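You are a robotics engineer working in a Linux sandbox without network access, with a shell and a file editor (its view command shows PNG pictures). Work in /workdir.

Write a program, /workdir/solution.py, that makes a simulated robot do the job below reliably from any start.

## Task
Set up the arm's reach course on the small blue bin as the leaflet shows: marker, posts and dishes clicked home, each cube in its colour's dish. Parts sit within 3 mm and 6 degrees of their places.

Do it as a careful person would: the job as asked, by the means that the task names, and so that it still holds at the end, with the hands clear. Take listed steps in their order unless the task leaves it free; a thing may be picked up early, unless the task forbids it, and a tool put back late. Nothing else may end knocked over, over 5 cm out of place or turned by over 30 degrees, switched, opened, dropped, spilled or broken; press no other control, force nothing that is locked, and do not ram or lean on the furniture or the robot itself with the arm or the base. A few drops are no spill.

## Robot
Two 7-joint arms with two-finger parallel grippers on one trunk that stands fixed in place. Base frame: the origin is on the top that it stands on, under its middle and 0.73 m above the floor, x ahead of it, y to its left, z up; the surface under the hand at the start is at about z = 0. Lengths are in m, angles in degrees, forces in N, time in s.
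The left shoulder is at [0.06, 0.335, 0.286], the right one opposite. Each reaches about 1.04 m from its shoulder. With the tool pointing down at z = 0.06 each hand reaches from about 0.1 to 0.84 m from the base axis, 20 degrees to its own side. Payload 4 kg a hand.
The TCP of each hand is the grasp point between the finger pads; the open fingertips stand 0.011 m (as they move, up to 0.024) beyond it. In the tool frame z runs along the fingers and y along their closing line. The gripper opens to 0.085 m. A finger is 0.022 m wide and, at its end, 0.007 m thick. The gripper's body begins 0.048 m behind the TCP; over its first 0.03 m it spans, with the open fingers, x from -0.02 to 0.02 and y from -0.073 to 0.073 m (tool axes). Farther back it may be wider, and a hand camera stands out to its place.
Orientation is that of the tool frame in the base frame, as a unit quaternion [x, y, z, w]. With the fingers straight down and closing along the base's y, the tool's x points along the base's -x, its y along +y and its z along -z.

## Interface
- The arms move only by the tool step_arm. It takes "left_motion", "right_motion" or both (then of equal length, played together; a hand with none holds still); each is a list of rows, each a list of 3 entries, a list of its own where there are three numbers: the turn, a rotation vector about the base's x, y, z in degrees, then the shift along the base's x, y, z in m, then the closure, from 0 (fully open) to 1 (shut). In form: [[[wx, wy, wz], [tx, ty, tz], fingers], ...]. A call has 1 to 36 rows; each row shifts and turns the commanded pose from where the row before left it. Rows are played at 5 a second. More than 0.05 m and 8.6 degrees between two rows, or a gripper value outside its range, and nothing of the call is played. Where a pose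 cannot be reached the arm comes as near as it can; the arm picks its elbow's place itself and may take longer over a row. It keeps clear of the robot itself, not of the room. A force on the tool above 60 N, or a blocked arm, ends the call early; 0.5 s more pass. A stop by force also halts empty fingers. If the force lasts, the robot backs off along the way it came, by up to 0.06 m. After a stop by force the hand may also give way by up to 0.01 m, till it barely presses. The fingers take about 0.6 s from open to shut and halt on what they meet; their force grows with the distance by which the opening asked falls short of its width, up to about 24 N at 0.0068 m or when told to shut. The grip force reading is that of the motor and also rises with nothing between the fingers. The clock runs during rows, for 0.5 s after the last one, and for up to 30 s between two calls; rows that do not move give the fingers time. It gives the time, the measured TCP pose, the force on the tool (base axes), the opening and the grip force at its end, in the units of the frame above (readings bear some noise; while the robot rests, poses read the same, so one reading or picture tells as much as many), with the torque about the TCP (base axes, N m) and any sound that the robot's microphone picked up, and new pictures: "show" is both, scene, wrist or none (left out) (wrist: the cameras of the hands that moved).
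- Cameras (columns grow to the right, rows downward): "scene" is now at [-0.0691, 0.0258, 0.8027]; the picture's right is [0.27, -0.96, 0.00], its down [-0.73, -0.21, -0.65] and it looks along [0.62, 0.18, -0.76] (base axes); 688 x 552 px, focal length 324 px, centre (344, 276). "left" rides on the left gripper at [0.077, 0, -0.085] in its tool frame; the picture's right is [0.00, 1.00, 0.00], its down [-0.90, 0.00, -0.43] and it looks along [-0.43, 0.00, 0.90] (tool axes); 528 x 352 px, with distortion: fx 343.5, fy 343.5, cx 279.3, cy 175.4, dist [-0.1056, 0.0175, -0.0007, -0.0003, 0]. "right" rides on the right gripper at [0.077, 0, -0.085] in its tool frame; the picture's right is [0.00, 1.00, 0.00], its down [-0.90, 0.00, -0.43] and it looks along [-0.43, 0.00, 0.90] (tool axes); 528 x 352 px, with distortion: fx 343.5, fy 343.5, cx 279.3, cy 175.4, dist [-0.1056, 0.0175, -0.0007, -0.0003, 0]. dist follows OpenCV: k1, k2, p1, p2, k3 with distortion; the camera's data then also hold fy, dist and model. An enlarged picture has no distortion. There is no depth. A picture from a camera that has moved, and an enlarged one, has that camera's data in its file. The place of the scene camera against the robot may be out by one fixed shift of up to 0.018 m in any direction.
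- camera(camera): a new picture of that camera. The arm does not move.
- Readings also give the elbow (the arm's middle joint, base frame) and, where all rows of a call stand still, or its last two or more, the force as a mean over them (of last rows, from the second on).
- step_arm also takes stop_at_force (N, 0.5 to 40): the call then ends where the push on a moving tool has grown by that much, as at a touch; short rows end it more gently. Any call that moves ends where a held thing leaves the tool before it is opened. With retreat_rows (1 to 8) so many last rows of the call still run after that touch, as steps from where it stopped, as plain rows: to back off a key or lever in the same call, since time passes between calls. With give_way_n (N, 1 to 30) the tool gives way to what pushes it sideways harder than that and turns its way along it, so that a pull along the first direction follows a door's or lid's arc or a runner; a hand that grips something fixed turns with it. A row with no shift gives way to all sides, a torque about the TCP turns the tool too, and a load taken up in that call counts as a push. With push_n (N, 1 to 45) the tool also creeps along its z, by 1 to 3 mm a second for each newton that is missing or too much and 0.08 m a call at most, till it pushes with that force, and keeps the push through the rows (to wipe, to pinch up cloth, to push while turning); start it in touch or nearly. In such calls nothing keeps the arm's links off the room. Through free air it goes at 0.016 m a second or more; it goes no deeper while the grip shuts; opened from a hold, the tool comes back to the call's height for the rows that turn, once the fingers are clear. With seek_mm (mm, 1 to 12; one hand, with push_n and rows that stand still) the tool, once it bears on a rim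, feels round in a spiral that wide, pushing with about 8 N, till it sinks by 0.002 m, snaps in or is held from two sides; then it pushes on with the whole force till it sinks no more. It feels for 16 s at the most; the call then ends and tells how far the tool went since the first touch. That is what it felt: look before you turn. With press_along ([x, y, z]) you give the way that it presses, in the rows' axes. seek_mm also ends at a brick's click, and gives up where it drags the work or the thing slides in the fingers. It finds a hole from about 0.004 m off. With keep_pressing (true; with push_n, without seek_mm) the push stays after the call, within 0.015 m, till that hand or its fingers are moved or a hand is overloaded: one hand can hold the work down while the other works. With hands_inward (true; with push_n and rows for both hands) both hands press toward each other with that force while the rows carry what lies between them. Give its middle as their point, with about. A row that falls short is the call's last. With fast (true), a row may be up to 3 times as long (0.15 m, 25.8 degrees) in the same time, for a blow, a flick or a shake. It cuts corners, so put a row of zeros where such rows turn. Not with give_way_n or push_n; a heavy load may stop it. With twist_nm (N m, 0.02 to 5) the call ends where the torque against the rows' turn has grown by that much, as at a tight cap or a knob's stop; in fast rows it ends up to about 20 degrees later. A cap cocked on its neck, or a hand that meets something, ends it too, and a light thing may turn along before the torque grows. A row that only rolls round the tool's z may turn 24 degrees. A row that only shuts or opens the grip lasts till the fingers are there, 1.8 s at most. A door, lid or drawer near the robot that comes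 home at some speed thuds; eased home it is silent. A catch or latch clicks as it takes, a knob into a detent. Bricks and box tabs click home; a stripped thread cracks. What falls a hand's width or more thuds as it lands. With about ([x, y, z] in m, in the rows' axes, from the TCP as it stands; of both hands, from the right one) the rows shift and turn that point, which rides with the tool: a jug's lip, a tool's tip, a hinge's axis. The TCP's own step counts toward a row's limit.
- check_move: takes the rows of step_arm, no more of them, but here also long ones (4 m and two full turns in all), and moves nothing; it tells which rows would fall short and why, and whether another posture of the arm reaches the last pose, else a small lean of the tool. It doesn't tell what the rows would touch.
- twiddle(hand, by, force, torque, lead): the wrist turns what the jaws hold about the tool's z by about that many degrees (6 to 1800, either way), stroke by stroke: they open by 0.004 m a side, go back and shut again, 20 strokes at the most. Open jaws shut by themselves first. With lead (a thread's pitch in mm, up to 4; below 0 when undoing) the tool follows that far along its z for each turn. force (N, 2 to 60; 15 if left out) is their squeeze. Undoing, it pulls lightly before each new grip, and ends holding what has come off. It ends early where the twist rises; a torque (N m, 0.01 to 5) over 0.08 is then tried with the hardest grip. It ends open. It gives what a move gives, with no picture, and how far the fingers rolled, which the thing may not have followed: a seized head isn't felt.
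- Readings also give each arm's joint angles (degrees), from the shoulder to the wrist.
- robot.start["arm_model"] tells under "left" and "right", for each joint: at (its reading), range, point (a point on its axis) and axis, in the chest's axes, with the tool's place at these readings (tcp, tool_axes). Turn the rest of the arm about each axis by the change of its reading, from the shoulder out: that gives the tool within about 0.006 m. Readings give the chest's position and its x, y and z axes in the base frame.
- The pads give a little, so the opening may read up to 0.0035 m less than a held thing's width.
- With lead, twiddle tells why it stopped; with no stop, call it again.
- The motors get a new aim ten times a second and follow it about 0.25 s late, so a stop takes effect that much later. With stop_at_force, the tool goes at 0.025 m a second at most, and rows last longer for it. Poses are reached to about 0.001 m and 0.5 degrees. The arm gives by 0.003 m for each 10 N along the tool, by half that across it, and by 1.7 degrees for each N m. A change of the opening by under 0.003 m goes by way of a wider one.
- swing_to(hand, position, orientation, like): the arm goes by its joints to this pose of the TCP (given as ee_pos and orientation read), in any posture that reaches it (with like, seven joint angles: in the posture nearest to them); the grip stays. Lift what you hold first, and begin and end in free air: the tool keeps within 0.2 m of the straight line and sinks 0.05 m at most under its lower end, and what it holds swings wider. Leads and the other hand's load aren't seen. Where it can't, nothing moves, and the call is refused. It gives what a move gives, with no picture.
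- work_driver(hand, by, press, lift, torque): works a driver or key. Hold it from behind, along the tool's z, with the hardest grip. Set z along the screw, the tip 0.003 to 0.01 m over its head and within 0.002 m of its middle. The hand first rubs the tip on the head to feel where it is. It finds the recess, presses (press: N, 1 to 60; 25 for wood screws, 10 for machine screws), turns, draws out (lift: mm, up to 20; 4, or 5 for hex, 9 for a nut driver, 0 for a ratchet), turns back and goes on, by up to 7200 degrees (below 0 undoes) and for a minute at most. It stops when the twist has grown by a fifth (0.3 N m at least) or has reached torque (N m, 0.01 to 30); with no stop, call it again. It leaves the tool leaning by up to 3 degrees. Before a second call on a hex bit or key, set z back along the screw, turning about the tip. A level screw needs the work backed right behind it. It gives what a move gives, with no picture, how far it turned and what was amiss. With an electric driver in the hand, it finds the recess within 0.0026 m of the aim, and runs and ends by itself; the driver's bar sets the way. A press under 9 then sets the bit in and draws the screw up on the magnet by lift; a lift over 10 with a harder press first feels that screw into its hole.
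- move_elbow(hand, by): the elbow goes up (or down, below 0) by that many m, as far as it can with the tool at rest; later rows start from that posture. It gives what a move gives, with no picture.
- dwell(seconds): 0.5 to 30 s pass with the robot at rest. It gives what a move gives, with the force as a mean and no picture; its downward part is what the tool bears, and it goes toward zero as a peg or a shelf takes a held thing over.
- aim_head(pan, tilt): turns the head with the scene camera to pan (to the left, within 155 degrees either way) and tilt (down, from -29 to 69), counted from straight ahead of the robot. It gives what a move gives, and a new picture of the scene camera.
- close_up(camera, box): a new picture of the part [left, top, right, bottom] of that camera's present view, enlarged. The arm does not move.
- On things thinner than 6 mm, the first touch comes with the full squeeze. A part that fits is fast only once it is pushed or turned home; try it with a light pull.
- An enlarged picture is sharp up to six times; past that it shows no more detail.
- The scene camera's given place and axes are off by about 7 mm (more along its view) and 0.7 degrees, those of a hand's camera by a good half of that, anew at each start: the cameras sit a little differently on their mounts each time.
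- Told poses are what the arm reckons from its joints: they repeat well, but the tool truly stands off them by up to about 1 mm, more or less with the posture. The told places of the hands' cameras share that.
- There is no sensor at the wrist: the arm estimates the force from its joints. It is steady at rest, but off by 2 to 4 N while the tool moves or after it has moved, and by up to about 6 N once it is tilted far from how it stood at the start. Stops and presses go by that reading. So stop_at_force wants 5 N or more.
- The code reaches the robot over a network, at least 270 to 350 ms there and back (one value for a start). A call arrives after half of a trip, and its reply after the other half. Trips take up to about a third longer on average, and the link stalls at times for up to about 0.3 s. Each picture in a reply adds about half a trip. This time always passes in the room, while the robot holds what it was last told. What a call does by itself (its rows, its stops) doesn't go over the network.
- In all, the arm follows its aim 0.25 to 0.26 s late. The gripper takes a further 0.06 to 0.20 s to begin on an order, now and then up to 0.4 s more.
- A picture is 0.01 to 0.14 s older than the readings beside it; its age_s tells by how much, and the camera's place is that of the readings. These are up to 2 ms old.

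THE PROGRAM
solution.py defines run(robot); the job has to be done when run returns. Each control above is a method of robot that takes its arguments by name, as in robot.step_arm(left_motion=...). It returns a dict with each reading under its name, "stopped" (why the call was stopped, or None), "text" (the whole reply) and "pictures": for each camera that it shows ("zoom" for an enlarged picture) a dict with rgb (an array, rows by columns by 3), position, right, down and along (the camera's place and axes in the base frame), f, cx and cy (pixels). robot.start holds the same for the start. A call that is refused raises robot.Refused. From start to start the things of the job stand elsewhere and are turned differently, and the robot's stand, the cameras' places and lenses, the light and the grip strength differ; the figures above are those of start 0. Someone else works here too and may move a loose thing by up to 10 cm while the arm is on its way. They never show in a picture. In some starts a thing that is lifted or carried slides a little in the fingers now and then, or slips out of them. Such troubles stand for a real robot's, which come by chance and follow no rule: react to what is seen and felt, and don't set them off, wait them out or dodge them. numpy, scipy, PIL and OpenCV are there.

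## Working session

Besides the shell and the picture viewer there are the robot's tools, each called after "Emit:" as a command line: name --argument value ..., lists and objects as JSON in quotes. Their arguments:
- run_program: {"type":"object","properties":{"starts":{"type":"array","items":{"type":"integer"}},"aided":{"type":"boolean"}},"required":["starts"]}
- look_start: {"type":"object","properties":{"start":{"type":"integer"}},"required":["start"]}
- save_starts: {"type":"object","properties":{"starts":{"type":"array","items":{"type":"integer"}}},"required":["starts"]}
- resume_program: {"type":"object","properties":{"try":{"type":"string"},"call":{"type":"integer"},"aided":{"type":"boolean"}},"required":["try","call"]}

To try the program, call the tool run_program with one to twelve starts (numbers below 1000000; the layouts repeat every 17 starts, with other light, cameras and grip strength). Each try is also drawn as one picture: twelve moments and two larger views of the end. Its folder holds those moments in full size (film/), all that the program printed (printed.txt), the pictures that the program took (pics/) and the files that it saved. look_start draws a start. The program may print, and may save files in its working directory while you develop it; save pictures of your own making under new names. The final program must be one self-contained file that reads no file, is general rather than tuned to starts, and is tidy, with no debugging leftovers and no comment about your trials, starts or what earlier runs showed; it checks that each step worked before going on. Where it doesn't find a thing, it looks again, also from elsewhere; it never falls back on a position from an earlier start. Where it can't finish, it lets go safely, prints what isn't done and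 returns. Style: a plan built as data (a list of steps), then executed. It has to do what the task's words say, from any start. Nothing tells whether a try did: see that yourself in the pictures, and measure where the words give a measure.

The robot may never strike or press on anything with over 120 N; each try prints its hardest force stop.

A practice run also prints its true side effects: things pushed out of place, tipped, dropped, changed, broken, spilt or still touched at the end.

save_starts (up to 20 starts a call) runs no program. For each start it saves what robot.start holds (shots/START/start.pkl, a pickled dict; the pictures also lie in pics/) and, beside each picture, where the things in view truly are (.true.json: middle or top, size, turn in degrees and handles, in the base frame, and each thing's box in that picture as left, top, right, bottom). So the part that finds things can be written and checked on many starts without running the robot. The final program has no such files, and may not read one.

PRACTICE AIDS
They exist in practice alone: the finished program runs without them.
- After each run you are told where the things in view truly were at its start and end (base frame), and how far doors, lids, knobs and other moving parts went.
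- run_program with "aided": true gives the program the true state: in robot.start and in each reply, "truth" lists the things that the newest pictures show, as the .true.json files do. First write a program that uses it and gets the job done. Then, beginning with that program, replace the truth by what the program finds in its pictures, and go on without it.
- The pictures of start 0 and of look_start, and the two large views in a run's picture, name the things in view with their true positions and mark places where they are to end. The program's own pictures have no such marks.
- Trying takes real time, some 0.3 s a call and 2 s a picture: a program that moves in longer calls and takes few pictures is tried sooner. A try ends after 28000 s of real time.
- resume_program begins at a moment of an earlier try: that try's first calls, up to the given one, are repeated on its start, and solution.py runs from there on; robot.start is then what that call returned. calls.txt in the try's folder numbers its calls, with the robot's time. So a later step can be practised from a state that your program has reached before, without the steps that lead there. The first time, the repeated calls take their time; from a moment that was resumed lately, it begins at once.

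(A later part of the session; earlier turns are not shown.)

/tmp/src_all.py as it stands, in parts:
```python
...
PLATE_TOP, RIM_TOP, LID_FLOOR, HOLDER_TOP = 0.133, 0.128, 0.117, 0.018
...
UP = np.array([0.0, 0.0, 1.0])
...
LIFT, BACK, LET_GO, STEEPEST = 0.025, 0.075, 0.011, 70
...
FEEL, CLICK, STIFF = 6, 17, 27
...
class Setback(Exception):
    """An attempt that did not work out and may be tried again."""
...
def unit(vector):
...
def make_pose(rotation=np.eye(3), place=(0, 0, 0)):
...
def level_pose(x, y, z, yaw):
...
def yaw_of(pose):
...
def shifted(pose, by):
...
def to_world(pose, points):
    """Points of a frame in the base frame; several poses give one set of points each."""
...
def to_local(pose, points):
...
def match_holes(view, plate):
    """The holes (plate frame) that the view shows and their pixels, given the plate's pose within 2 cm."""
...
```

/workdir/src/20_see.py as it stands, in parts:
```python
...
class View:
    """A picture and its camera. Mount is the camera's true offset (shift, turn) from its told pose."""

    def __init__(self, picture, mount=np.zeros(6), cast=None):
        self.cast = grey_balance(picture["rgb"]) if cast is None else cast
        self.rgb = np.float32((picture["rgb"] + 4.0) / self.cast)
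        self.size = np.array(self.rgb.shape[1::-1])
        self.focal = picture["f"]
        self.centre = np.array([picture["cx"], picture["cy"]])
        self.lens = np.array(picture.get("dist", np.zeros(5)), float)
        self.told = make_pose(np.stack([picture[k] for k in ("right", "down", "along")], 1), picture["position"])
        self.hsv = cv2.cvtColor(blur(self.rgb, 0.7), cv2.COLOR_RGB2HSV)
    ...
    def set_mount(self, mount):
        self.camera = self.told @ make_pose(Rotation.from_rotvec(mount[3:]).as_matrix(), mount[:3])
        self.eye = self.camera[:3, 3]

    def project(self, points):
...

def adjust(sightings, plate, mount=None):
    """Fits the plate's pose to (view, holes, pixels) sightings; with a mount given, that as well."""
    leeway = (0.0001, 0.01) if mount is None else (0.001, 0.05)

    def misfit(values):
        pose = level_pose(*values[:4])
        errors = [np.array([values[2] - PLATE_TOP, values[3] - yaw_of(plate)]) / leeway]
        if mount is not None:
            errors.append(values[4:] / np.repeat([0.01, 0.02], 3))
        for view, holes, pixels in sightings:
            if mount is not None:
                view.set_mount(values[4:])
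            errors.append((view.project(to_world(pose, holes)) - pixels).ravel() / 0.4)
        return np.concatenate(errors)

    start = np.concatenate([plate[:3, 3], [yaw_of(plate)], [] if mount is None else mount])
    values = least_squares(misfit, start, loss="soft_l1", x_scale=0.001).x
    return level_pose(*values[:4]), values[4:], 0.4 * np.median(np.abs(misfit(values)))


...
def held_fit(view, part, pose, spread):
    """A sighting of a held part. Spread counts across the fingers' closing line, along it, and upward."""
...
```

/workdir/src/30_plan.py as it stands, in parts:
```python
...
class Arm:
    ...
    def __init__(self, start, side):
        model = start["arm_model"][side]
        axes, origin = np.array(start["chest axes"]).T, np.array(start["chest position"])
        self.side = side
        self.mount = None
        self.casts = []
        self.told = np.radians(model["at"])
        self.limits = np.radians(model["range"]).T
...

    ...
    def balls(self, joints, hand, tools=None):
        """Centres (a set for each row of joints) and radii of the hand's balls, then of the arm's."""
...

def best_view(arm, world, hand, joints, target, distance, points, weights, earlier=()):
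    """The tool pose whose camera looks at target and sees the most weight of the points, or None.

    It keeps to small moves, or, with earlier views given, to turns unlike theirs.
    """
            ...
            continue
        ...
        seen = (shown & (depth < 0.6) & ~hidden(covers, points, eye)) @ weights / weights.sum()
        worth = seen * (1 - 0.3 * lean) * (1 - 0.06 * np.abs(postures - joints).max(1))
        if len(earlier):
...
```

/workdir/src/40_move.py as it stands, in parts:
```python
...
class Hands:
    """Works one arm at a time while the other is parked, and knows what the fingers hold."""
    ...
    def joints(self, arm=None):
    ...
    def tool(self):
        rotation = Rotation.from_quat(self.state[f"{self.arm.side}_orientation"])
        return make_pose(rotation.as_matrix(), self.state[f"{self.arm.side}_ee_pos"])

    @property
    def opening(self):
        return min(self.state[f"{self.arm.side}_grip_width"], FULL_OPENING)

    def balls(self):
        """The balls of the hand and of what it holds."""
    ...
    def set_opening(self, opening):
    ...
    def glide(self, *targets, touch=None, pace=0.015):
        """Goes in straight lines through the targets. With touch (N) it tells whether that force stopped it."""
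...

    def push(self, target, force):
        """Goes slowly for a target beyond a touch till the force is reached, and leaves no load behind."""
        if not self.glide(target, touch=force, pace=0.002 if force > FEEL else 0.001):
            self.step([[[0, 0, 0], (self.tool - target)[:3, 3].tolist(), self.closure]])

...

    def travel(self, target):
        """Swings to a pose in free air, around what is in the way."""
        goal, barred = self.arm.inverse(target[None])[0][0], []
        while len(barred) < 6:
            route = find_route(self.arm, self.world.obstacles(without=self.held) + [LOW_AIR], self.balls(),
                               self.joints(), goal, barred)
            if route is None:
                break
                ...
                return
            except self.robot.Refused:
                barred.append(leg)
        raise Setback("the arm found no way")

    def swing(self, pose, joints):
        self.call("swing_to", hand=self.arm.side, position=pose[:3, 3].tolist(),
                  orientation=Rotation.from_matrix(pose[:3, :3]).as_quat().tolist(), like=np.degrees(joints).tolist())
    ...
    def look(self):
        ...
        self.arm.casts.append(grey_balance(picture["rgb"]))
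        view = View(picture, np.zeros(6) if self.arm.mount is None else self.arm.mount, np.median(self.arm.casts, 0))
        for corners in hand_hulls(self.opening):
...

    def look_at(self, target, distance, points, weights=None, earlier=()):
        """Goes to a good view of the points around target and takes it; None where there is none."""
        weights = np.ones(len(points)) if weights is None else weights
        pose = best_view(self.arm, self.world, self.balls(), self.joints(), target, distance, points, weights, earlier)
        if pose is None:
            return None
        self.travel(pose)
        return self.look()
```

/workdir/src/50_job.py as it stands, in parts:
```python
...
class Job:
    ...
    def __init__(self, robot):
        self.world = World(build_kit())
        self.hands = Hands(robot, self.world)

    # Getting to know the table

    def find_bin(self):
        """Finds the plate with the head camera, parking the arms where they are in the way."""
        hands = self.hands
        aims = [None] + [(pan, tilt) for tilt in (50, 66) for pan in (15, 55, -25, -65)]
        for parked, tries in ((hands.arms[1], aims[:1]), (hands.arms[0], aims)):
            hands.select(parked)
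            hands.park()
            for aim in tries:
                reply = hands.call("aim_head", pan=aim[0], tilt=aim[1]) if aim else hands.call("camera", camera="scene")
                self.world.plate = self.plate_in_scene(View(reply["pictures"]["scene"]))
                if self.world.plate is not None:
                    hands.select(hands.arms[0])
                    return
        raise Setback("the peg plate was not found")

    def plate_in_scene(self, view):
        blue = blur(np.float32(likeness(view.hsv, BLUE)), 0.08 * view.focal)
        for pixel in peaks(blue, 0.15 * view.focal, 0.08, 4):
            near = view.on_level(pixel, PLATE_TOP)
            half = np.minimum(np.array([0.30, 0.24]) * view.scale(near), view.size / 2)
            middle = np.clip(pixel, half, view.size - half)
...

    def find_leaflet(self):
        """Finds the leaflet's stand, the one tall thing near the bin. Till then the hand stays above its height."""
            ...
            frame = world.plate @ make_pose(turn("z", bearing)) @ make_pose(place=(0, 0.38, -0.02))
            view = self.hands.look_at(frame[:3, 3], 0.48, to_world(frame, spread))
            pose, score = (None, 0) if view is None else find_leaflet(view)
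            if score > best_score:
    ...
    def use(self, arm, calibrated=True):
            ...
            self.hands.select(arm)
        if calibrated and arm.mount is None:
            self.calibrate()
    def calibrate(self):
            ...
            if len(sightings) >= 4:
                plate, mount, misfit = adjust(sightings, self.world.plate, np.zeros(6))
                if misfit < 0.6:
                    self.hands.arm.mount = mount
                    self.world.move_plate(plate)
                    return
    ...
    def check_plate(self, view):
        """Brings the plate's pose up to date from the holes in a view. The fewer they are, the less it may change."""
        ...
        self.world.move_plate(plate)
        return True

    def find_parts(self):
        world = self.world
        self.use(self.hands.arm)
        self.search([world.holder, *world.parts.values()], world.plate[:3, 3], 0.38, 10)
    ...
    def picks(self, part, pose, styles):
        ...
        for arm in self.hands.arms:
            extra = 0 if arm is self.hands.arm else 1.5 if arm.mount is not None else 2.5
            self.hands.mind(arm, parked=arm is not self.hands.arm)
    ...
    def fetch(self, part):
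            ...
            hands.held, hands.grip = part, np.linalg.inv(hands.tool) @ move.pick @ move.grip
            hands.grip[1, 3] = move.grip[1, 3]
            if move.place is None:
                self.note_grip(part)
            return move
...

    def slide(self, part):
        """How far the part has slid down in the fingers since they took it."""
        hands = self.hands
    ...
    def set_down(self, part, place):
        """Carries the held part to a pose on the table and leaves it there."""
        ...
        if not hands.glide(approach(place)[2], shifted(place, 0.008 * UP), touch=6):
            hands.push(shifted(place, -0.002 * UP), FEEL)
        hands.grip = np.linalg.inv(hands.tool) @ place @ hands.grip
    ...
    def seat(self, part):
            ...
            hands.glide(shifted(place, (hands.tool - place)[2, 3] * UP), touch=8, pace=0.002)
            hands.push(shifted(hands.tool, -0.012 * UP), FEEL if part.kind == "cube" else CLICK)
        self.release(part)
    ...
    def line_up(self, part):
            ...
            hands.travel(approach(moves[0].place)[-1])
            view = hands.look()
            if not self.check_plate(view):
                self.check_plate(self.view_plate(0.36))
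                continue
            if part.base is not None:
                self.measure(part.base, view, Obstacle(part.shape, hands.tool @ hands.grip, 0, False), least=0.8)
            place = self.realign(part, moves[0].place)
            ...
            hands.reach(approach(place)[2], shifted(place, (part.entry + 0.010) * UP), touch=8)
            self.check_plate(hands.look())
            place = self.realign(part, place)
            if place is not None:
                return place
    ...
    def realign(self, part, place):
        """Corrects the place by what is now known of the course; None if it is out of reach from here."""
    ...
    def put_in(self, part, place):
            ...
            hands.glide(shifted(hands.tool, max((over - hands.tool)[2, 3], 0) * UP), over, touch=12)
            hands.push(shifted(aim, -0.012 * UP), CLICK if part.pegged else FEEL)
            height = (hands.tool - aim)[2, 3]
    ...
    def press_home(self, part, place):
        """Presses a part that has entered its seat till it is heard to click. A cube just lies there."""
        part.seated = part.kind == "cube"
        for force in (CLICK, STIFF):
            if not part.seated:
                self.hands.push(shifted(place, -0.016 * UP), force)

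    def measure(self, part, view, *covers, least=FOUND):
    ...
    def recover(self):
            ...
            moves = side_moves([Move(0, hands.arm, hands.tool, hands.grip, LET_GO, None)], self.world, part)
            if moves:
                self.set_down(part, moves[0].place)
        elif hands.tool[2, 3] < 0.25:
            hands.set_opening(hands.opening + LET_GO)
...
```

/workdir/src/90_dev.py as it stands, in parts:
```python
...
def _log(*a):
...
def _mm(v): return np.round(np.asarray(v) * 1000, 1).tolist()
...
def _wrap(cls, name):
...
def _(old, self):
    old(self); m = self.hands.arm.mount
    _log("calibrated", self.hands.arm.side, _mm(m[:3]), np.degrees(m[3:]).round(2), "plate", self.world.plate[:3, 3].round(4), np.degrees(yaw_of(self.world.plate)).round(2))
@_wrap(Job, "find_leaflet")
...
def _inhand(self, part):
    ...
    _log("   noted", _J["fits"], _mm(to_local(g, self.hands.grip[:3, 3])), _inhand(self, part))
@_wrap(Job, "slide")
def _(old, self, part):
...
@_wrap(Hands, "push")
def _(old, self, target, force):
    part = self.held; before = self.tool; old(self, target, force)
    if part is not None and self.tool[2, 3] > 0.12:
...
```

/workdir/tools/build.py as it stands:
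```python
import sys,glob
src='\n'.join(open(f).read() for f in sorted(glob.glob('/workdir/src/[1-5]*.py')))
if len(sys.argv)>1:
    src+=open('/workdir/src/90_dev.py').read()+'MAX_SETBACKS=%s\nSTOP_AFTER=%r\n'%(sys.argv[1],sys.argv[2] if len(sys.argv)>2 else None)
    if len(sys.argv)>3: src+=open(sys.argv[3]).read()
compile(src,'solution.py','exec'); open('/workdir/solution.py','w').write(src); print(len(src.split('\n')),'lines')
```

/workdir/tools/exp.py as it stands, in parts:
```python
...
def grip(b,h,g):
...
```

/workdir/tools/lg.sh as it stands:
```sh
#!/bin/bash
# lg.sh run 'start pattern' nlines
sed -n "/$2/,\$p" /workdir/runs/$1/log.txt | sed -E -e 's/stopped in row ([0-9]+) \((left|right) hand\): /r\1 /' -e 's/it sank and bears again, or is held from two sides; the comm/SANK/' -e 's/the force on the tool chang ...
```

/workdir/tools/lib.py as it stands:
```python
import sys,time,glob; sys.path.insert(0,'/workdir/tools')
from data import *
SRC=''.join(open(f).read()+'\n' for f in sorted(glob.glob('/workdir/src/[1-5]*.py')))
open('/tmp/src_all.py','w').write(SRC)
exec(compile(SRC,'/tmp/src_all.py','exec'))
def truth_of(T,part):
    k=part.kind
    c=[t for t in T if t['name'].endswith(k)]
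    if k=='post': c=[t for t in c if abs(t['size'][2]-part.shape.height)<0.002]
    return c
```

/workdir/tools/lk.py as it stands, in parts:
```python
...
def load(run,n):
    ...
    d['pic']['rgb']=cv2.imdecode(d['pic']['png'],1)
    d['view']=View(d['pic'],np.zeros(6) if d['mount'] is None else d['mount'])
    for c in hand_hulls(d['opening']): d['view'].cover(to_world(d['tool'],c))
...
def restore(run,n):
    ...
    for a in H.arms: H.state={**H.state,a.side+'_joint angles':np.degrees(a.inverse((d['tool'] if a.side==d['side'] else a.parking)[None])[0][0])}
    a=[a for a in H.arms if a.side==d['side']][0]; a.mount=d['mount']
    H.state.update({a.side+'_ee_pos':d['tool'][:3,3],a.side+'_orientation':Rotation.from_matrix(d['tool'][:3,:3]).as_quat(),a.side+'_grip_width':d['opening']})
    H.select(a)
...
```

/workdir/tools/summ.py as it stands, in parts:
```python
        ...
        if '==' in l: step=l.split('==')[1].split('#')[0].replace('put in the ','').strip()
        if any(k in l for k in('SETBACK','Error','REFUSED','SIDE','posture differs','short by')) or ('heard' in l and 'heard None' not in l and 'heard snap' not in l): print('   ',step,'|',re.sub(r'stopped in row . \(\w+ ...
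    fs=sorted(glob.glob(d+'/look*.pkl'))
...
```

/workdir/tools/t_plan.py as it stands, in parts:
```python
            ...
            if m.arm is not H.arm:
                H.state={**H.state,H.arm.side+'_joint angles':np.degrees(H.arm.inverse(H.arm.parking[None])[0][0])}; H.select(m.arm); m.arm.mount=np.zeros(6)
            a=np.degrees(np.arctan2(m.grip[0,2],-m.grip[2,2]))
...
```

```bash
cd /workdir && cp -r src src_v3 && python3 - <<'E'
import re
def sub(f,a,b,n=1):
    s=open(f).read(); assert s.count(a)>=1,(f,a); assert n!=1 or s.count(a)==1,(f,a,s.count(a)); open(f,'w').write(s.replace(a,b))
S='src/20_see.py'
sub(S,'''    """A picture and its camera. Mount is the camera's true offset (shift, turn) from its told pose."""

    def __init__(self, picture, mount=np.zeros(6), cast=None):''','''    """A picture and its camera. Mount is the camera's offset from its told pose: shift, turn and the arm's sag."""

    def __init__(self, picture, mount=np.zeros(7), cast=None):''')
sub(S,'''        self.camera = self.told @ make_pose(Rotation.from_rotvec(mount[3:]).as_matrix(), mount[:3])
''','''        offset = make_pose(Rotation.from_rotvec(mount[3:6]).as_matrix(), mount[:3])
        self.camera = shifted(self.told @ offset, -mount[6] * UP)
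''')
s=open(S).read()
a=s.index('def adjust('); b=s.index('def find_leaflet(')
s=s[:a]+'''def adjust(sightings, plate, with_mount=False):
    """Fits the plate's pose to (view, holes, pixels) sightings, and the camera's mount too if asked."""
    start = np.concatenate([plate[:2, 3], [yaw_of(plate)], np.zeros(7 * with_mount)])
    leeway = np.array([1, 1, 0.05] + [0.01] * 3 + [0.02] * 3 + [0.0003] if with_mount else [1, 1, 0.01])

    def misses(values):
        pose, found = level_pose(*values[:2], PLATE_TOP, values[2]), []
        for view, holes, pixels in sightings:
            if with_mount:
                view.set_mount(values[3:])
            found.append((view.project(to_world(pose, holes)) - pixels).ravel())
        return np.concatenate(found)

    def misfit(values):
        errors = misses(values) / 0.4
        return np.concatenate([(values - start) / leeway, errors / (1 + errors ** 2 / 4) ** 0.25])

    values = least_squares(misfit, start, x_scale=0.001).x
    return level_pose(*values[:2], PLATE_TOP, values[2]), values[3:], np.median(np.abs(misses(values)))


'''+s[b:]
open(S,'w').write(s)

P='src/30_plan.py'
sub(P,'''        self.mount = None
''','''        self.mount = np.zeros(7)
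        self.calibrated = False
''')
sub(P,'points, weights, earlier=()):\n    """The tool pose whose camera looks at target and sees the most weight of the points, or None.\n',
      'points, weights, earlier, facing):\n    """The tool pose whose camera looks at target and sees the most weight of the points from the front, or None.\n')
sub(P,'worth = seen * (1 - 0.3 * lean) * (1','worth = seen * (unit(eye - target) @ facing) * (1')

M='src/40_move.py'
sub(M,'''        rotation = Rotation.from_quat(self.state[f"{self.arm.side}_orientation"])
        return make_pose(rotation.as_matrix(), self.state[f"{self.arm.side}_ee_pos"])
''','''        rotation = Rotation.from_quat(self.state[f"{self.arm.side}_orientation"])
        return make_pose(rotation.as_matrix(), self.state[f"{self.arm.side}_ee_pos"] - self.sag)

    @property
    def sag(self):
        """How much higher the tool's place reads than it is."""
        return self.arm.mount[6] * UP
''')
sub(M,'position=pose[:3, 3].tolist(),','position=(pose[:3, 3] + self.sag).tolist(),')
sub(M,'np.zeros(6) if self.arm.mount is None else self.arm.mount','self.arm.mount')
sub(M,'''    def push(self, target, force):
        """Goes slowly for a target beyond a touch till the force is reached, and leaves no load behind."""
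''','''    def push(self, place, force, depth=None):
        """Goes slowly down to a place and beyond it till the force is reached."""
        target = shifted(place, -(depth or 0.009 + 0.0006 * force) * UP)
''')
sub(M,'''    def travel(self, target):
        """Swings to a pose in free air, around what is in the way."""
''','''    def travel(self, target):
        if not self.find_way(target):
            raise Setback("the arm found no way")

    def find_way(self, target):
        """Swings to a pose in free air, around what is in the way. Tells whether there was a way."""
''')
sub(M,'''                return
            except self.robot.Refused:
                barred.append(leg)
        raise Setback("the arm found no way")
''','''                return True
            except self.robot.Refused:
                barred.append(leg)
        return False
''')
sub(M,'weights=None, earlier=()):','weights=None, earlier=(), facing=UP):')
sub(M,'''        pose = best_view(self.arm, self.world, self.balls(), self.joints(), target, distance, points, weights, earlier)
        if pose is None:
            return None
        self.travel(pose)
        return self.look()
''','''        pose = best_view(self.arm, self.world, self.balls(), self.joints(), target, distance, points, weights,
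                         earlier, facing)
        return self.look() if pose is not None and self.find_way(pose) else None
''')

J='src/50_job.py'
sub(J,'''            view = self.hands.look_at(frame[:3, 3], 0.48, to_world(frame, spread))
''','''            view = self.hands.look_at(frame[:3, 3], 0.48, to_world(frame, spread), facing=unit(UP - frame[:3, 1]))
''')
sub(J,'if calibrated and arm.mount is None:','if calibrated and not arm.calibrated:')
sub(J,'adjust(sightings, self.world.plate, np.zeros(6))','adjust(sightings, self.world.plate, with_mount=True)')
sub(J,'self.hands.arm.mount = mount\n','self.hands.arm.mount, self.hands.arm.calibrated = mount, True\n')
sub(J,'1.5 if arm.mount is not None else 2.5','1.5 if arm.calibrated else 2.5')
sub(J,'''        self.hands = Hands(robot, self.world)
''','''        self.hands = Hands(robot, self.world)
        self.last_pick = None
''')
sub(J,'''            hands.grip[1, 3] = move.grip[1, 3]
''','''            hands.grip[1, 3] = move.grip[1, 3]
            self.last_pick = hands.tool
''')
sub(J,'hands.push(shifted(place, -0.002 * UP), FEEL)','hands.push(place, FEEL, depth=0.002)')
sub(J,'hands.push(shifted(hands.tool, -0.012 * UP), FEEL if','hands.push(hands.tool, FEEL if')
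sub(J,'hands.push(shifted(aim, -0.012 * UP), CLICK if','hands.push(aim, CLICK if')
sub(J,'''        part.seated = part.kind == "cube"
        for force in (CLICK, STIFF):
            if not part.seated:
                self.hands.push(shifted(place, -0.016 * UP), force)
''','''        hands = self.hands
        part.seated = part.kind == "cube"
        for force in (CLICK, STIFF):
            if not part.seated:
                hands.push(place, force)
        if not part.seated and part.pegged and (hands.tool - place)[2, 3] < 0:
            self.grip_higher(part)
            hands.push(place, STIFF)
            if not part.seated:
                raise Setback(f"the {part.name} does not click")

    def grip_higher(self, part):
        """Takes a new grip on a part that stands in its hole, since the fingertips have met the plate."""
        hands = self.hands
        hands.set_opening(part.width + LET_GO)
        hands.glide(shifted(hands.tool, 0.006 * UP))
        hands.set_opening(0)
''')
sub(J,'''            self.check_plate(hands.look())
            place = self.realign(part, place)
''','''            view = hands.look()
            self.check_plate(view)
            if part.kind == "dish":
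                self.note_settling(part, view)
            place = self.realign(part, place)
''')
sub(J,'''    def slide(self, part):
''','''    def note_settling(self, part, view):
        """A dish, held at two points of its rim, may settle sideways once it is lifted."""
        hands = self.hands
        pose = hands.tool @ hands.grip
        seen = held_fit(view, part, pose, (0.004, 0.001, 0.004, 0, 6, 0))
        shift = (seen.pose - pose)[:3, 3] * (1, 1, 0)
        if seen.score > 0.8 and np.linalg.norm(shift) > 0.0012:
            hands.grip = np.linalg.inv(hands.tool) @ shifted(pose, shift)

    def slide(self, part):
''')
sub(J,'''            if moves:
                self.set_down(part, moves[0].place)
''','''            self.set_down(part, moves[0].place if moves else self.last_pick)
''')
D='src/90_dev.py'
sub(D,'np.degrees(m[3:]).round(2), "plate"','np.degrees(m[3:6]).round(2), "sag", _mm(m[6]), "plate"')
sub(D,'''def _(old, self, target, force):
    part = self.held; before = self.tool; old(self, target, force)''','''def _(old, self, target, force, **k):
    part = self.held; before = self.tool; old(self, target, force, **k)''')
sub(D,'''@_wrap(Job, "slide")''','''@_wrap(Job, "note_settling")
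def _(old, self, part, view):
    g = self.hands.grip; old(self, part, view)
    if g is not self.hands.grip: _log("   SETTLED", _mm(to_local(g, self.hands.grip[:3, 3])), _inhand(self, part))
@_wrap(Job, "grip_higher")
def _(old, self, part):
    _log("   REGRIP", _inhand(self, part)); old(self, part)
@_wrap(Job, "slide")''')
sub('tools/lk.py',"np.zeros(6) if d['mount'] is None else d['mount'])","np.zeros(7) if d['mount'] is None else np.append(d['mount'],0)[:7])")
sub('tools/lk.py',"a.mount=d['mount']\n","a.mount=np.zeros(7) if d['mount'] is None else np.append(d['mount'],0)[:7]; a.calibrated=True\n")
sub('tools/lk.py',"a.side+'_ee_pos':d['tool'][:3,3]","a.side+'_ee_pos':d['tool'][:3,3]+a.mount[6]*UP")
sub('tools/summ.py',"'SIDE','posture","'SIDE','SETTLED','REGRIP','posture")
E
grep -n "mount" src/*.py tools/t_plan.py tools/t_why.py tools/t_drop.py | cut -c1-170; grep -n "slipped" runs/*/log.txt | head -20
```

```text
src/20_see.py:53:    def __init__(self, picture, mount=np.zeros(7), cast=None):
src/20_see.py:64:        self.set_mount(mount)
src/20_see.py:66:    def set_mount(self, mount):
src/20_see.py:67:        offset = make_pose(Rotation.from_rotvec(mount[3:6]).as_matrix(), mount[:3])
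src/20_see.py:68:        self.camera = shifted(self.told @ offset, -mount[6] * UP)
src/20_see.py:168:def adjust(sightings, plate, with_mount=False):
src/20_see.py:169:    """Fits the plate's pose to (view, holes, pixels) sightings, and the camera's mount too if asked."""
src/20_see.py:170:    start = np.concatenate([plate[:2, 3], [yaw_of(plate)], np.zeros(7 * with_mount)])
src/20_see.py:171:    leeway = np.array([1, 1, 0.05] + [0.01] * 3 + [0.02] * 3 + [0.0003] if with_mount else [1, 1, 0.01])
src/20_see.py:176:            if with_mount:
src/20_see.py:177:                view.set_mount(values[3:])
src/30_plan.py:5:    """One arm's kinematics, from the model that the robot tells, and the mount of its camera."""
src/30_plan.py:11:        self.mount = np.zeros(7)
src/40_move.py:41:        return self.arm.mount[6] * UP
src/40_move.py:136:        view = View(picture, self.arm.mount, np.median(self.arm.casts, 0))
src/50_job.py:76:                plate, mount, misfit = adjust(sightings, self.world.plate, with_mount=True)
src/50_job.py:78:                    self.hands.arm.mount, self.hands.arm.calibrated = mount, True
src/90_dev.py:52:    _pk.dump(dict(pic=p, truth=self.state.get("truth"), mount=self.arm.mount, tool=self.tool, opening=self.opening, held=self.held and self.held.name, gr
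src/90_dev.py:62:    old(self); m = self.hands.arm.mount
tools/t_plan.py:11:                H.state={**H.state,H.arm.side+'_joint angles':np.degrees(H.arm.inverse(H.arm.parking[None])[0][0])}; H.select(m.arm); m.arm.mount=np.ze
tools/t_why.py:20:    H.arm.mount=np.zeros(6); H.select(H.arm)
runs/011_start35/log.txt:258: 644.7 !! SETBACK the pink dish slipped out of the fingers
```

```bash
cd /workdir && sed -i 's/m.arm.mount=np.zeros(6)/m.arm.calibrated=True/' tools/t_plan.py && sed -i 's/H.arm.mount=np.zeros(6)/H.arm.calibrated=True/' tools/t_why.py && cat > /tmp/t1.py <<'E'
import sys; sys.path.insert(0,'/workdir/tools')
from lk import *
run='011_start44'
ds=[load(run,n) for n in (3,4,5,6)]; plate=ds[-1]['plate']
print([len(match_holes(d['view'],plate)[0]) for d in ds])
S=[(d['view'],*match_holes(d['view'],plate)) for d in ds]
S=[s for s in S if len(s[1])>5]
p,m,mf=adjust(S,plate,True); print(p[:3,3],m,mf)
print(adjust(S[:1],p))
J,d=restore(run,53); print(J.hands.tool, J.hands.sag); J.note_settling(J.hands.held,d['view'])
E
OMP_NUM_THREADS=1 python3 /tmp/t1.py && python3 tools/build.py 8
```

```text
[15, 15, 12, 15]
[0.52002703 0.30015217 0.133     ] [-0.0063581   0.00541014 -0.00150917  0.00863125  0.00829256  0.00457295
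  0.00204779] 0.18963436963038305
(array([[ 0.70743738, -0.70677602,  0.        ,  0.51974974],
       [ 0.70677602,  0.70743738,  0.        ,  0.30007278],
       [ 0.        ,  0.        ,  1.        ,  0.133     ],
       [ 0.        ,  0.        ,  0.        ,  1.        ]]), array([], dtype=float64), np.float64(0.024963159183030825))
[[ 1.        0.        0.        0.7511  ]
 [ 0.       -0.999998  0.002     0.3191  ]
 [ 0.       -0.002    -0.999998  0.0265  ]
 [ 0.        0.        0.        1.      ]] [0. 0. 0.]
1960 lines
```

Emit:
run_program --starts '[54,42,30,31]' --aided true

```text
start 54: the program ran to its end; ended at 910 s after 419 calls; force stops 0; side effects: none; picture: runs/013_start54/film.png
truly, at the start (base frame, m): target cube middle [0.376, 0.312, 0.016], turned -13.0 degrees; target cube middle [0.02, 0.136, 0.016], turned 114.0 degrees; target cube middle [0.292, 0.337, 0.016], turned -112.0 degrees; target cube middle [0.09, 0.223, 0.016], turned 173.0 degrees; start marker middle [0.117, -0.18, 0.015], turned -49.0 degrees; target post middle [0.107, -0.117, 0.025], turned 33.0 degrees; target dish middle [0.175, 0.367, 0.012], turned -145.0 degrees; target post middle [0.355, -0.105, 0.038], turned 91.0 degrees; target dish middle [0.462, 0.286, 0.012], turned 92.0 degrees; target post middle [0.181, -0.109, 0.045], turned 91.0 degrees; target dish middle [0.193, 0.268, 0.012], turned 114.0 degrees; target post middle [0.297, -0.106, 0.052], turned 91.0 degrees; target dish middle [0.366, 0.232, 0.012], turned 84.0 degrees; peg plate middle [0.258, 0.08, 0.125], turned 90.0 degrees; small bin lid middle [0.255, 0.08, 0.119], turned 90.0 degrees; small bin middle [0.255, 0.08, 0.063], turned 90.0 degrees
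truly, at the end (base frame, m): target cube middle [0.308, 0.025, 0.194], turned -89.0 degrees; target cube middle [0.26, 0.117, 0.208], turned 2.0 degrees; target cube middle [0.214, 0.023, 0.222], turned 91.0 degrees; target cube middle [0.169, 0.07, 0.236], turned -179.0 degrees; start marker middle [0.353, 0.117, 0.136], turned -2.0 degrees; target post middle [0.308, 0.026, 0.146], turned 33.0 degrees; target dish middle [0.308, 0.026, 0.173], turned -128.0 degrees; target post middle [0.261, 0.115, 0.153], turned 122.0 degrees; target dish middle [0.261, 0.115, 0.187], turned 94.0 degrees; target post middle [0.216, 0.025, 0.16], turned 120.0 degrees; target dish middle [0.216, 0.024, 0.201], turned 117.0 degrees; target post middle [0.169, 0.069, 0.167], turned 63.0 degrees; target dish middle [0.169, 0.069, 0.215], turned 10.0 degrees; wheel roller middle [0.143, -0.597, 0.02], turned 90.0 degrees; wheel roller middle [0.143, -0.649, 0.02], turned 90.0 degrees; power plug middle [0.247, 0.589, 0.008], turned 90.0 degrees
put in the orange post: the orange post does not go into its seat
put in the pink cube: the pink cube cannot be reached
The course is set up.

start 42: the program ran to its end; ended at 682 s after 329 calls; force stops 0; side effects: none; picture: runs/013_start42/film.png
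truly, at the start (base frame, m): target cube middle [0.861, 0.379, 0.016], turned 134.0 degrees; target cube middle [0.661, 0.48, 0.016], turned -68.0 degrees; target cube middle [0.759, 0.435, 0.016], turned 72.0 degrees; target cube middle [0.614, 0.424, 0.016], turned 127.0 degrees; start marker middle [0.395, 0.201, 0.015], turned -32.0 degrees; target post middle [0.386, 0.331, 0.025], turned 0.0 degrees; target dish middle [0.718, 0.515, 0.012], turned -46.0 degrees; target post middle [0.473, 0.003, 0.038], turned 60.0 degrees; target dish middle [0.82, 0.228, 0.012], turned 66.0 degrees; target post middle [0.323, 0.091, 0.045], turned 60.0 degrees; target dish middle [0.687, 0.391, 0.012], turned -82.0 degrees; target post middle [0.423, 0.032, 0.052], turned 60.0 degrees; target dish middle [0.788, 0.358, 0.012], turned 69.0 degrees; post holder middle [0.423, 0.032, 0.009], turned 60.0 degrees; peg plate middle [0.592, 0.228, 0.125], turned 45.0 degrees; small bin lid middle [0.59, 0.23, 0.119], turned 45.0 degrees
truly, at the end (base frame, m): target cube middle [0.59, 0.161, 0.194], turned 135.0 degrees; target cube middle [0.621, 0.257, 0.209], turned -135.0 degrees; target cube middle [0.526, 0.227, 0.222], turned 45.0 degrees; target cube middle [0.524, 0.29, 0.237], turned -135.0 degrees; start marker middle [0.686, 0.193, 0.136], turned 147.0 degrees; target post middle [0.59, 0.162, 0.146], turned 0.0 degrees; target dish middle [0.59, 0.162, 0.173], turned -118.0 degrees; target post middle [0.621, 0.258, 0.153], turned 74.0 degrees; target dish middle [0.621, 0.258, 0.187], turned 52.0 degrees; target post middle [0.525, 0.226, 0.16], turned 59.0 degrees; target dish middle [0.525, 0.226, 0.201], turned -127.0 degrees; target post middle [0.524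, 0.291, 0.167], turned 74.0 degrees; target dish middle [0.525, 0.291, 0.215], turned 24.0 degrees; course leaflet middle [0.355, 0.592, 0.133], turned 54.0 degrees
put in the start marker: the start marker slipped out of the fingers
The course is set up.

start 30: the program ran to its end; ended at 1119 s after 494 calls; force stops 0; side effects: none; picture: runs/013_start30/film.png
truly, at the start (base frame, m): target cube middle [0.667, 0.376, 0.016], turned -172.0 degrees; target cube middle [0.71, 0.541, 0.016], turned -86.0 degrees; target cube middle [0.766, 0.264, 0.016], turned 143.0 degrees; target cube middle [0.573, 0.558, 0.016], turned 31.0 degrees; start marker middle [0.373, -0.007, 0.015], turned -109.0 degrees; target post middle [0.436, 0.185, 0.025], turned -81.0 degrees; target dish middle [0.879, 0.39, 0.012], turned 116.0 degrees; target post middle [0.482, 0.052, 0.038], turned 47.0 degrees; target dish middle [0.72, 0.433, 0.012], turned 58.0 degrees; target post middle [0.355, 0.171, 0.045], turned 47.0 degrees; target dish middle [0.473, 0.432, 0.012], turned -165.0 degrees; target post middle [0.439, 0.092, 0.052], turned 47.0 degrees; target dish middle [0.661, 0.486, 0.012], turned -148.0 degrees; course leaflet middle [0.381, 0.566, 0.133], turned 44.0 degrees; post holder middle [0.439, 0.092, 0.009], turned 47.0 degrees; peg plate middle [0.592, 0.228, 0.125], turned 45.0 degrees
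truly, at the end (base frame, m): target cube middle [0.59, 0.162, 0.194], turned -134.0 degrees; target cube middle [0.715, 0.557, 0.016], turned -67.0 degrees; target cube middle [0.573, 0.558, 0.016], turned 31.0 degrees; start marker middle [0.686, 0.194, 0.136], turned -28.0 degrees; target post middle [0.59, 0.163, 0.146], turned -96.0 degrees; target dish middle [0.59, 0.163, 0.173], turned 71.0 degrees; target post middle [0.621, 0.259, 0.153], turned 48.0 degrees; target dish middle [0.621, 0.259, 0.187], turned 59.0 degrees; target post middle [0.525, 0.228, 0.16], turned 33.0 degrees; target dish middle [0.525, 0.228, 0.201], turned -179.0 degrees; target post middle [0.524, 0.292, 0.167], turned 92.0 degrees; target dish middle [0.727, 0.532, 0.027], turned 35.0 degrees; power plug middle [0.911, 0.561, 0.008], turned 45.0 degrees; power plug middle [0.945, 0.595, 0.008], turned 45.0 degrees; power lead middle [1.001, 0.505, 0.003]; course leaflet middle [0.381, 0.566, 0.133], turned 44.0 degrees
put in the pink dish: the pink dish slipped out of the fingers
put in the pink dish: the pink dish was not found
put in the pink dish: the pink dish was not found
put in the pink dish: the pink dish was not found
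put in the pink dish: the pink dish was not found
put in the green cube: the hand was stopped on its way
put in the green cube: the hand was stopped on its way
put in the green cube: the hand was stopped on its way
put in the green cube: the hand was stopped on its way
put in the green cube: the hand was stopped on its way
Not done: pink dish, green cube, orange cube, pink cube

start 31: the program ran to its end; ended at 871 s after 364 calls; force stops 0; side effects: none; picture: runs/013_start31/film.png
truly, at the start (base frame, m): target cube middle [0.779, 0.291, 0.016], turned -116.0 degrees; target cube middle [0.597, 0.454, 0.016], turned 78.0 degrees; target cube middle [0.861, 0.378, 0.016], turned -102.0 degrees; target cube middle [0.658, 0.404, 0.016], turned 23.0 degrees; start marker middle [0.474, 0.011, 0.016], turned -86.0 degrees; target post middle [0.531, -0.003, 0.007], turned -128.0 degrees; target dish middle [0.715, 0.356, 0.012], turned -153.0 degrees; target post middle [0.431, 0.127, 0.038], turned 37.0 degrees; target dish middle [0.881, 0.268, 0.012], turned 118.0 degrees; target post middle [0.325, 0.266, 0.045], turned 37.0 degrees; target dish middle [0.49, 0.461, 0.012], turned -125.0 degrees; target post middle [0.395, 0.174, 0.052], turned 37.0 degrees; target dish middle [0.773, 0.409, 0.012], turned 51.0 degrees; course leaflet middle [0.368, 0.593, 0.133], turned 53.0 degrees; peg plate middle [0.592, 0.228, 0.125], turned 45.0 degrees; small bin lid middle [0.59, 0.23, 0.119], turned 45.0 degrees
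truly, at the end (base frame, m): target cube middle [0.779, 0.291, 0.016], turned -116.0 degrees; target cube middle [0.597, 0.454, 0.016], turned 78.0 degrees; target cube middle [0.861, 0.378, 0.016], turned -102.0 degrees; start marker middle [0.671, 0.167, 0.135], turned 33.0 degrees; target post middle [0.401, -0.041, 0.007], turned 119.0 degrees; target dish middle [0.715, 0.356, 0.012], turned -153.0 degrees; target post middle [0.608, 0.235, 0.152], turned 35.0 degrees; target dish middle [0.881, 0.268, 0.012], turned 118.0 degrees; target post middle [0.511, 0.207, 0.16], turned 5.0 degrees; target dish middle [0.49, 0.461, 0.012], turned -125.0 degrees; target post middle [0.513, 0.271, 0.166], turned 35.0 degrees; target dish middle [0.773, 0.409, 0.012], turned 51.0 degrees; peg plate middle [0.577, 0.202, 0.124], turned 43.0 degrees; small bin lid middle [0.574, 0.204, 0.119], turned 43.0 degrees; small bin middle [0.574, 0.204, 0.063], turned 43.0 degrees; post holder middle [0.395, 0.174, 0.009], turned 37.0 degrees
put in the start marker: the start marker does not click
put in the yellow post: the yellow post does not click
put in the yellow post: the yellow post cannot be lined up with its place
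put in the yellow post: the yellow post does not click
put in the yellow post: the yellow post does not click
put in the yellow post: the yellow post does not click
put in the yellow dish: the yellow post is not in its place
put in the yellow dish: the yellow post is not in its place
put in the yellow dish: the yellow post is not in its place
put in the yellow dish: the yellow post is not in its place
put in the yellow dish: the yellow post is not in its place
Not done: yellow post, yellow dish, green dish, orange dish, pink dish, yellow cube, green cube, orange cube, pink cube
```

```bash
cd /workdir; OMP_NUM_THREADS=1 python3 tools/summ.py 013 | cut -c1-200; tools/lg.sh 013_start31 'put in the start marker' 75 170
```

```text
## 013_start30 t 1114.4 looks 178 moves 15 side 0 probes 16 slidelooks 2 replan 0 lost 1 right
    orange dish |  417.1    SETTLED [2.0, -0.0, 0.0] true-est(part axes)[-2.6, 0.5, 0.2] tilt0.0/0
    pink dish |  458.5 !! SETBACK the pink dish slipped out of the fingers
    pink dish |  609.2 !! SETBACK the pink dish was not found
    pink dish |  749.2 !! SETBACK the pink dish was not found
    pink dish |  875.8 !! SETBACK the pink dish was not found
    pink dish | 1010.1 !! SETBACK the pink dish was not found
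    green cube | 1065.9 !! SETBACK the hand was stopped on its way
    green cube | 1077.8 !! SETBACK the hand was stopped on its way
    green cube | 1089.8 !! SETBACK the hand was stopped on its way
    green cube | 1102.0 !! SETBACK the hand was stopped on its way
    green cube | 1114.4 !! SETBACK the hand was stopped on its way
    end 173 sM:0.9/0 yP:0.8/0 gP:0.8/1 oP:0.7/0 pP:0.9/0 yD:0.8/0 gD:0.8/1 oD:0.7/0 pD:65.6/0 yC:1.0/0/1 gC:102.9/0/1 oC:96.1/0/1 pC:151.4/0/1
## 013_start31 t  870.8 looks 85 moves 17 side 2 probes 30 slidelooks 0 replan 5 lost 1 
    start marker |  166.6    REGRIP true-est(part axes)[-0.9, 0.1, 13.6] tilt0.6/179
    start marker |  173.6 !! SETBACK the start marker does not click
    start marker |  199.8  move start marker left lean140 cost8.1 spare16 SIDE [ 0.33 -0.12  0.02]
    yellow post |  304.0  move yellow post left lean-110 cost5.9 spare16 SIDE [ 0.54 -0.03  0.03]
    yellow post |  359.7    REFUSED swing_to it found no way there; nothing moved
    yellow post |  393.8    REGRIP true-est(part axes)[1.8, -0.2, 11.1] tilt1.5/35
    yellow post |  401.5 !! SETBACK the yellow post does not click
    yellow post |  487.6 !! SETBACK the yellow post cannot be lined up with its place
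    yellow post |  493.6    REFUSED swing_to it found no way there; nothing moved
    yellow post |  561.1    REGRIP true-est(part axes)[8.8, -0.6, 6.4] tilt1.2/51
    yellow post |  567.9 !! SETBACK the yellow post does not click
    yellow post |  611.3    REFUSED swing_to it found no way there; nothing moved
    yellow post |  645.5    REGRIP true-est(part axes)[2.1, -0.6, 12.2] tilt1.9/35
    yellow post |  652.3 !! SETBACK the yellow post does not click
    yellow post |  721.4    REGRIP true-est(part axes)[0.3, 0.3, 6.5] tilt1.4/180
    yellow post |  729.0 !! SETBACK the yellow post does not click
    yellow dish |  870.8 !! SETBACK the yellow post is not in its place
    yellow dish |  870.8 !! SETBACK the yellow post is not in its place
    yellow dish |  870.8 !! SETBACK the yellow post is not in its place
    yellow dish |  870.8 !! SETBACK the yellow post is not in its place
    yellow dish |  870.8 !! SETBACK the yellow post is not in its place
    end 085 sM:1.9/0 yP:91.9/0 gP:1.4/0 oP:1.3/0 pP:1.8/1 yD:368.6/0 gD:297.7/0 oD:316.9/0 pD:278.4/0 yC:312.1/0/21 gC:263.8/0/21 oC:333.0/0/35 pC:298.2/0/35
## 013_start42 t  675.0 looks 98 moves 16 side 1 probes 21 slidelooks 0 replan 1 lost 2 
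    start marker |  105.9 !! SETBACK the start marker slipped out of the fingers
    start marker |  111.5  move start marker left lean140 cost10.2 spare16 SIDE [ 0.27 -0.02  0.02]
    end 098 sM:0.9/0 yP:0.8/0 gP:0.8/0 oP:1.0/0 pP:0.9/0 yD:0.8/1 gD:0.8/1 oD:1.0/0 pD:0.1/0 yC:1.0/1/0 gC:1.5/1/0 oC:0.5/0/0 pC:1.7/0/0
## 013_start54 t  899.4 looks 119 moves 16 side 2 probes 45 slidelooks 19 replan 0 lost 1 
    orange post |  305.3 !! SETBACK the orange post does not go into its seat
    green cube |  592.4  move green cube left lean-21 cost5.0 spare20 SIDE [ 0.06 -0.17  0.04]
    orange cube |  741.5    swing posture differs [ 86.   1.  -0. 103.  20.  76.  88.] [ 66.   2. -20. 102.  21.  77.  88.]
    pink cube |  758.6 !! SETBACK the pink cube cannot be reached
    pink cube |  766.2  move pink cube left lean42 cost8.2 spare20 SIDE [0.41 0.28 0.04]
    end 119 sM:2.1/0 yP:1.6/0 gP:1.1/0 oP:1.6/0 pP:1.4/0 yD:1.6/0 gD:1.1/0 oD:0.7/0 pD:1.4/0 yC:0.7/0/0 gC:3.4/0/1 oC:2.5/0/0 pC:2.2/0/0
 118.9 == put in the start marker #35 cpu29
 118.9  move start marker left lean50 cost4.3 spare9 
[014] 129.3    aim ok s0.72 at[0.485,0.012,0.016] err[11.3,0.7,0.0] tilt90.0/90 moved [-0.4,0.6,0.0]
[015] 133.7    aim ok s0.72 at[0.486,0.012,0.016] err[11.6,0.9,0.0] tilt90.0/90 moved [0.3,0.2,0.0]
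 137.7    closed 0.0312 24.6 [-1.3,0.1,3.5]
[016] 137.7    noted [0.53,0.49] [0.0,-0.1,0.8] t-e[0.0,0.2,10.8] tilt90.0/90
[017] 150.3    plate True 8 [-0.1,0.0,0.0] 0.00 z0.1330
[018] 155.1    plate True 2 [-0.2,0.1,0.0] -0.01 z0.1330
 161.1    pushed 17 - before [-0.7,0.4] vs landing [0.2,0.1,0.7] 
 163.4    pushed 17 - before [0.1,0.1] vs landing [0.1,0.1,0.6] 
 166.6    pushed 27 - before [0.1,0.2] vs landing [0.4,0.3,-1.6] 
 166.6    REGRIP t-e[-0.9,0.1,13.6] tilt0.6/179
 170.3    closed 0.0312 24.8 [-2.6,-1.1,-0.7]
 173.6    pushed 27 - before [0.3,0.6] vs landing [1.1,0.3,3.3] 
 173.6 !! SETBACK the start marker does not click
 194.8  move start marker left lean0 cost1.1 spare16 
[019] 199.8    aim REPLAN s0.82 at[0.397,-0.048,0.015] err[-0.4,-0.6,0.0] tilt180.0/180 moved [-2.5,-1.3,-12.0]
 199.8  move start marker left lean140 cost8.1 spare16 SIDE [ 0.33 -0.12  0.02]
[020] 214.1    aim ok s0.82 at[0.397,-0.047,0.015] err[-0.1,-0.3,0.0] tilt180.0/180 moved [0.3,0.3,0.0]
[021] 218.7    aim ok s0.82 at[0.397,-0.047,0.015] err[-0.3,-0.4,0.0] tilt180.0/180 moved [-0.2,-0.1,0.0]
 223.2    closed 0.0316 24.6 [1.3,-0.9,5.2]
 245.0  move start marker left lean60 cost3.2 spare16 
[022] 252.8    aim ok s0.79 at[0.319,-0.129,0.015] err[-0.0,0.2,-0.8] tilt90.3/90 moved [0.2,-0.3,0.0]
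[023] 257.3    aim ok s0.79 at[0.32,-0.128,0.015] err[1.0,0.9,-0.8] tilt90.3/90 moved [1.0,0.7,0.0]
 261.9    closed 0.0312 24.5 [-0.2,-0.8,3.7]
[024] 261.9    noted [0.56,0.58] [-0.0,-0.1,-0.3] t-e[0.8,-0.0,1.6] tilt90.3/90
[025] 271.7    plate True 8 [0.8,-0.0,0.0] 0.02 z0.1330
[026] 276.4    plate True 2 [0.2,-0.1,0.0] 0.00 z0.1330
 282.5    pushed 17 SNAP before [-0.1,-0.0] vs landing [0.1,0.4,-2.7] 
[027] 286.7    plate True 7 [-0.2,-0.3,0.0] 0.03 z0.1330
 286.7    sits start marker True [0.88,0.86] [0.2,1.2] at[0.688,0.196,0.136] err[-0.5,0.1,1.0] tilt1.2/0
 286.7 == put in the yellow post #105 cpu42
 286.7  move yellow post left lean80 cost4.0 spare16 
[028] 296.9    aim ok s0.87 at[0.531,-0.004,0.008] err[0.3,-1.4,0.5] tilt90.0/90 moved [2.0,-0.1,0.0]
[029] 301.3    LOST yellow post score0.87
 301.3    aim REPLAN s0.69 at[0.634,0.016,0.008] err[-0.1,-1.4,-0.5] tilt90.0/90 moved [102.5,21.3,0.0]
 304.0  move yellow post left lean-110 cost5.9 spare16 SIDE [ 0.54 -0.03  0.03]
[030] 311.6    aim ok s0.69 at[0.634,0.016,0.008] err[-0.3,-1.2,-0.5] tilt90.0/90 moved [-0.2,0.2,0.0]
[031] 316.3    aim ok s0.79 at[0.633,0.016,0.008] err[-0.5,-1.4,-0.5] tilt90.0/90 moved [-0.2,-0.2,0.0]
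 320.0    closed 0.0148 24.9 [-1.0,-0.5,2.7]
 337.2  move yellow post left lean-70 cost3.8 spare16 
[032] 341.6    aim ok s0.76 at[0.549,-0.027,0.007] err[-0.6,-0.3,-0.3] tilt89.6/90 moved [1.5,-1.6,0.0]
[033] 346.1    aim ok s0.77 at[0.549,-0.028,0.007] err[-0.7,-0.6,-0.3] tilt89.6/90 moved [-0.1,-0.3,0.0]
 350.1    closed 0.0148 24.6 [0.1,-0.5,-1.4]
[034] 350.1    noted [0.66,0.69] [0.0,-0.1,0.1] t-e[-0.3,0.5,0.8] tilt89.6/90
[035] 359.7    plate False 2 [0.0,0.0,0.0] 0.00 z0.1330
 359.7    REFUSED swing_to it found no way there; nothing moved
[036] 368.1    plate True 13 [0.5,0.6,0.0] 0.99 z0.1330
[037] 377.5    plate True 3 [-1.7,-0.8,0.0] 0.02 z0.1330
[038] 382.1    plate False 0 [0.0,0.0,0.0] 0.00 z0.1330
 387.2    pushed 17 - before [0.1,0.1] vs landing [1.4,0.7,9.0] 
 389.5    pushed 17 - before [1.1,0.5] vs landing [1.1,-0.5,8.3] 
 393.8    pushed 27 - before [0.8,-0.6] vs landing [4.2,-0.3,-5.2] 
 393.8    REGRIP t-e[1.8,-0.2,11.1] tilt1.5/35
 398.1    closed 0.0096 24.9 [-0.6,-0.7,7.6]
 401.5    pushed 27 - before [4.0,-0.5] vs landing [2.2,-2.6,-5.0] 
 401.5 !! SETBACK the yellow post does not click
 421.2  move yellow post left lean-70 cost2.8 spare16 
[039] 423.9    aim REPLAN s0.62 at[0.446,-0.076,0.007] err[0.2,-0.6,-0.5] tilt90.0/90 moved [-15.0,-6.3,0.0]
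 423.9  move yellow post left lean-70 cost2.7 spare16 
[040] 426.7    aim ok s0.68 at[0.446,-0.076,0.007] err[0.1,-0.7,-0.5] tilt90.0/90 moved [-0.1,-0.1,0.0]
[041] 431.2    aim ok s0.75 at[0.446,-0.076,0.007] err[-0.1,-0.5,-0.5] tilt90.0/90 moved [-0.2,0.2,0.0]
 435.1    closed 0.0148 24.9 [-0.8,-0.2,0.5]
[042] 435.1    noted [0.62,0.66] [-0.0,0.0,-0.2] t-e[-0.5,0.6,0.5] tilt90.0/90
[043] 444.8    plate False 3 [0.0,0.0,0.0] 0.00 z0.1330
[044] 453.2    plate True 13 [-0.0,0.4,0.0] 0.18 z0.1330
[045] 461.9    plate False 1 [0.0,0.0,0.0] 0.00 z0.1330
[046] 470.4    plate True 13 [-0.1,0.3,0.0] 0.18 z0.1330
[047] 479.1    plate False 1 [0.0,0.0,0.0] 0.00 z0.1330
[048] 487.6    plate True 13 [-0.0,0.4,0.0] 0.19 z0.1330
 487.6 !! SETBACK the yellow post cannot be lined up with its place
 493.6    REFUSED swing_to it found no way there; nothing moved
 511.3  move yellow post left lean-70 cost2.8 spare16 
[049] 513.8    aim ok s0.68 at[0.541,-0.035,0.008] err[-0.2,0.0,-0.5] tilt90.0/90 moved [0.6,-2.4,0.0]
[050] 518.2    aim ok s0.71 at[0.541,-0.035,0.008] err[0.1,-0.2,-0.5] tilt90.0/90 moved [0.3,-0.2,0.0]
```

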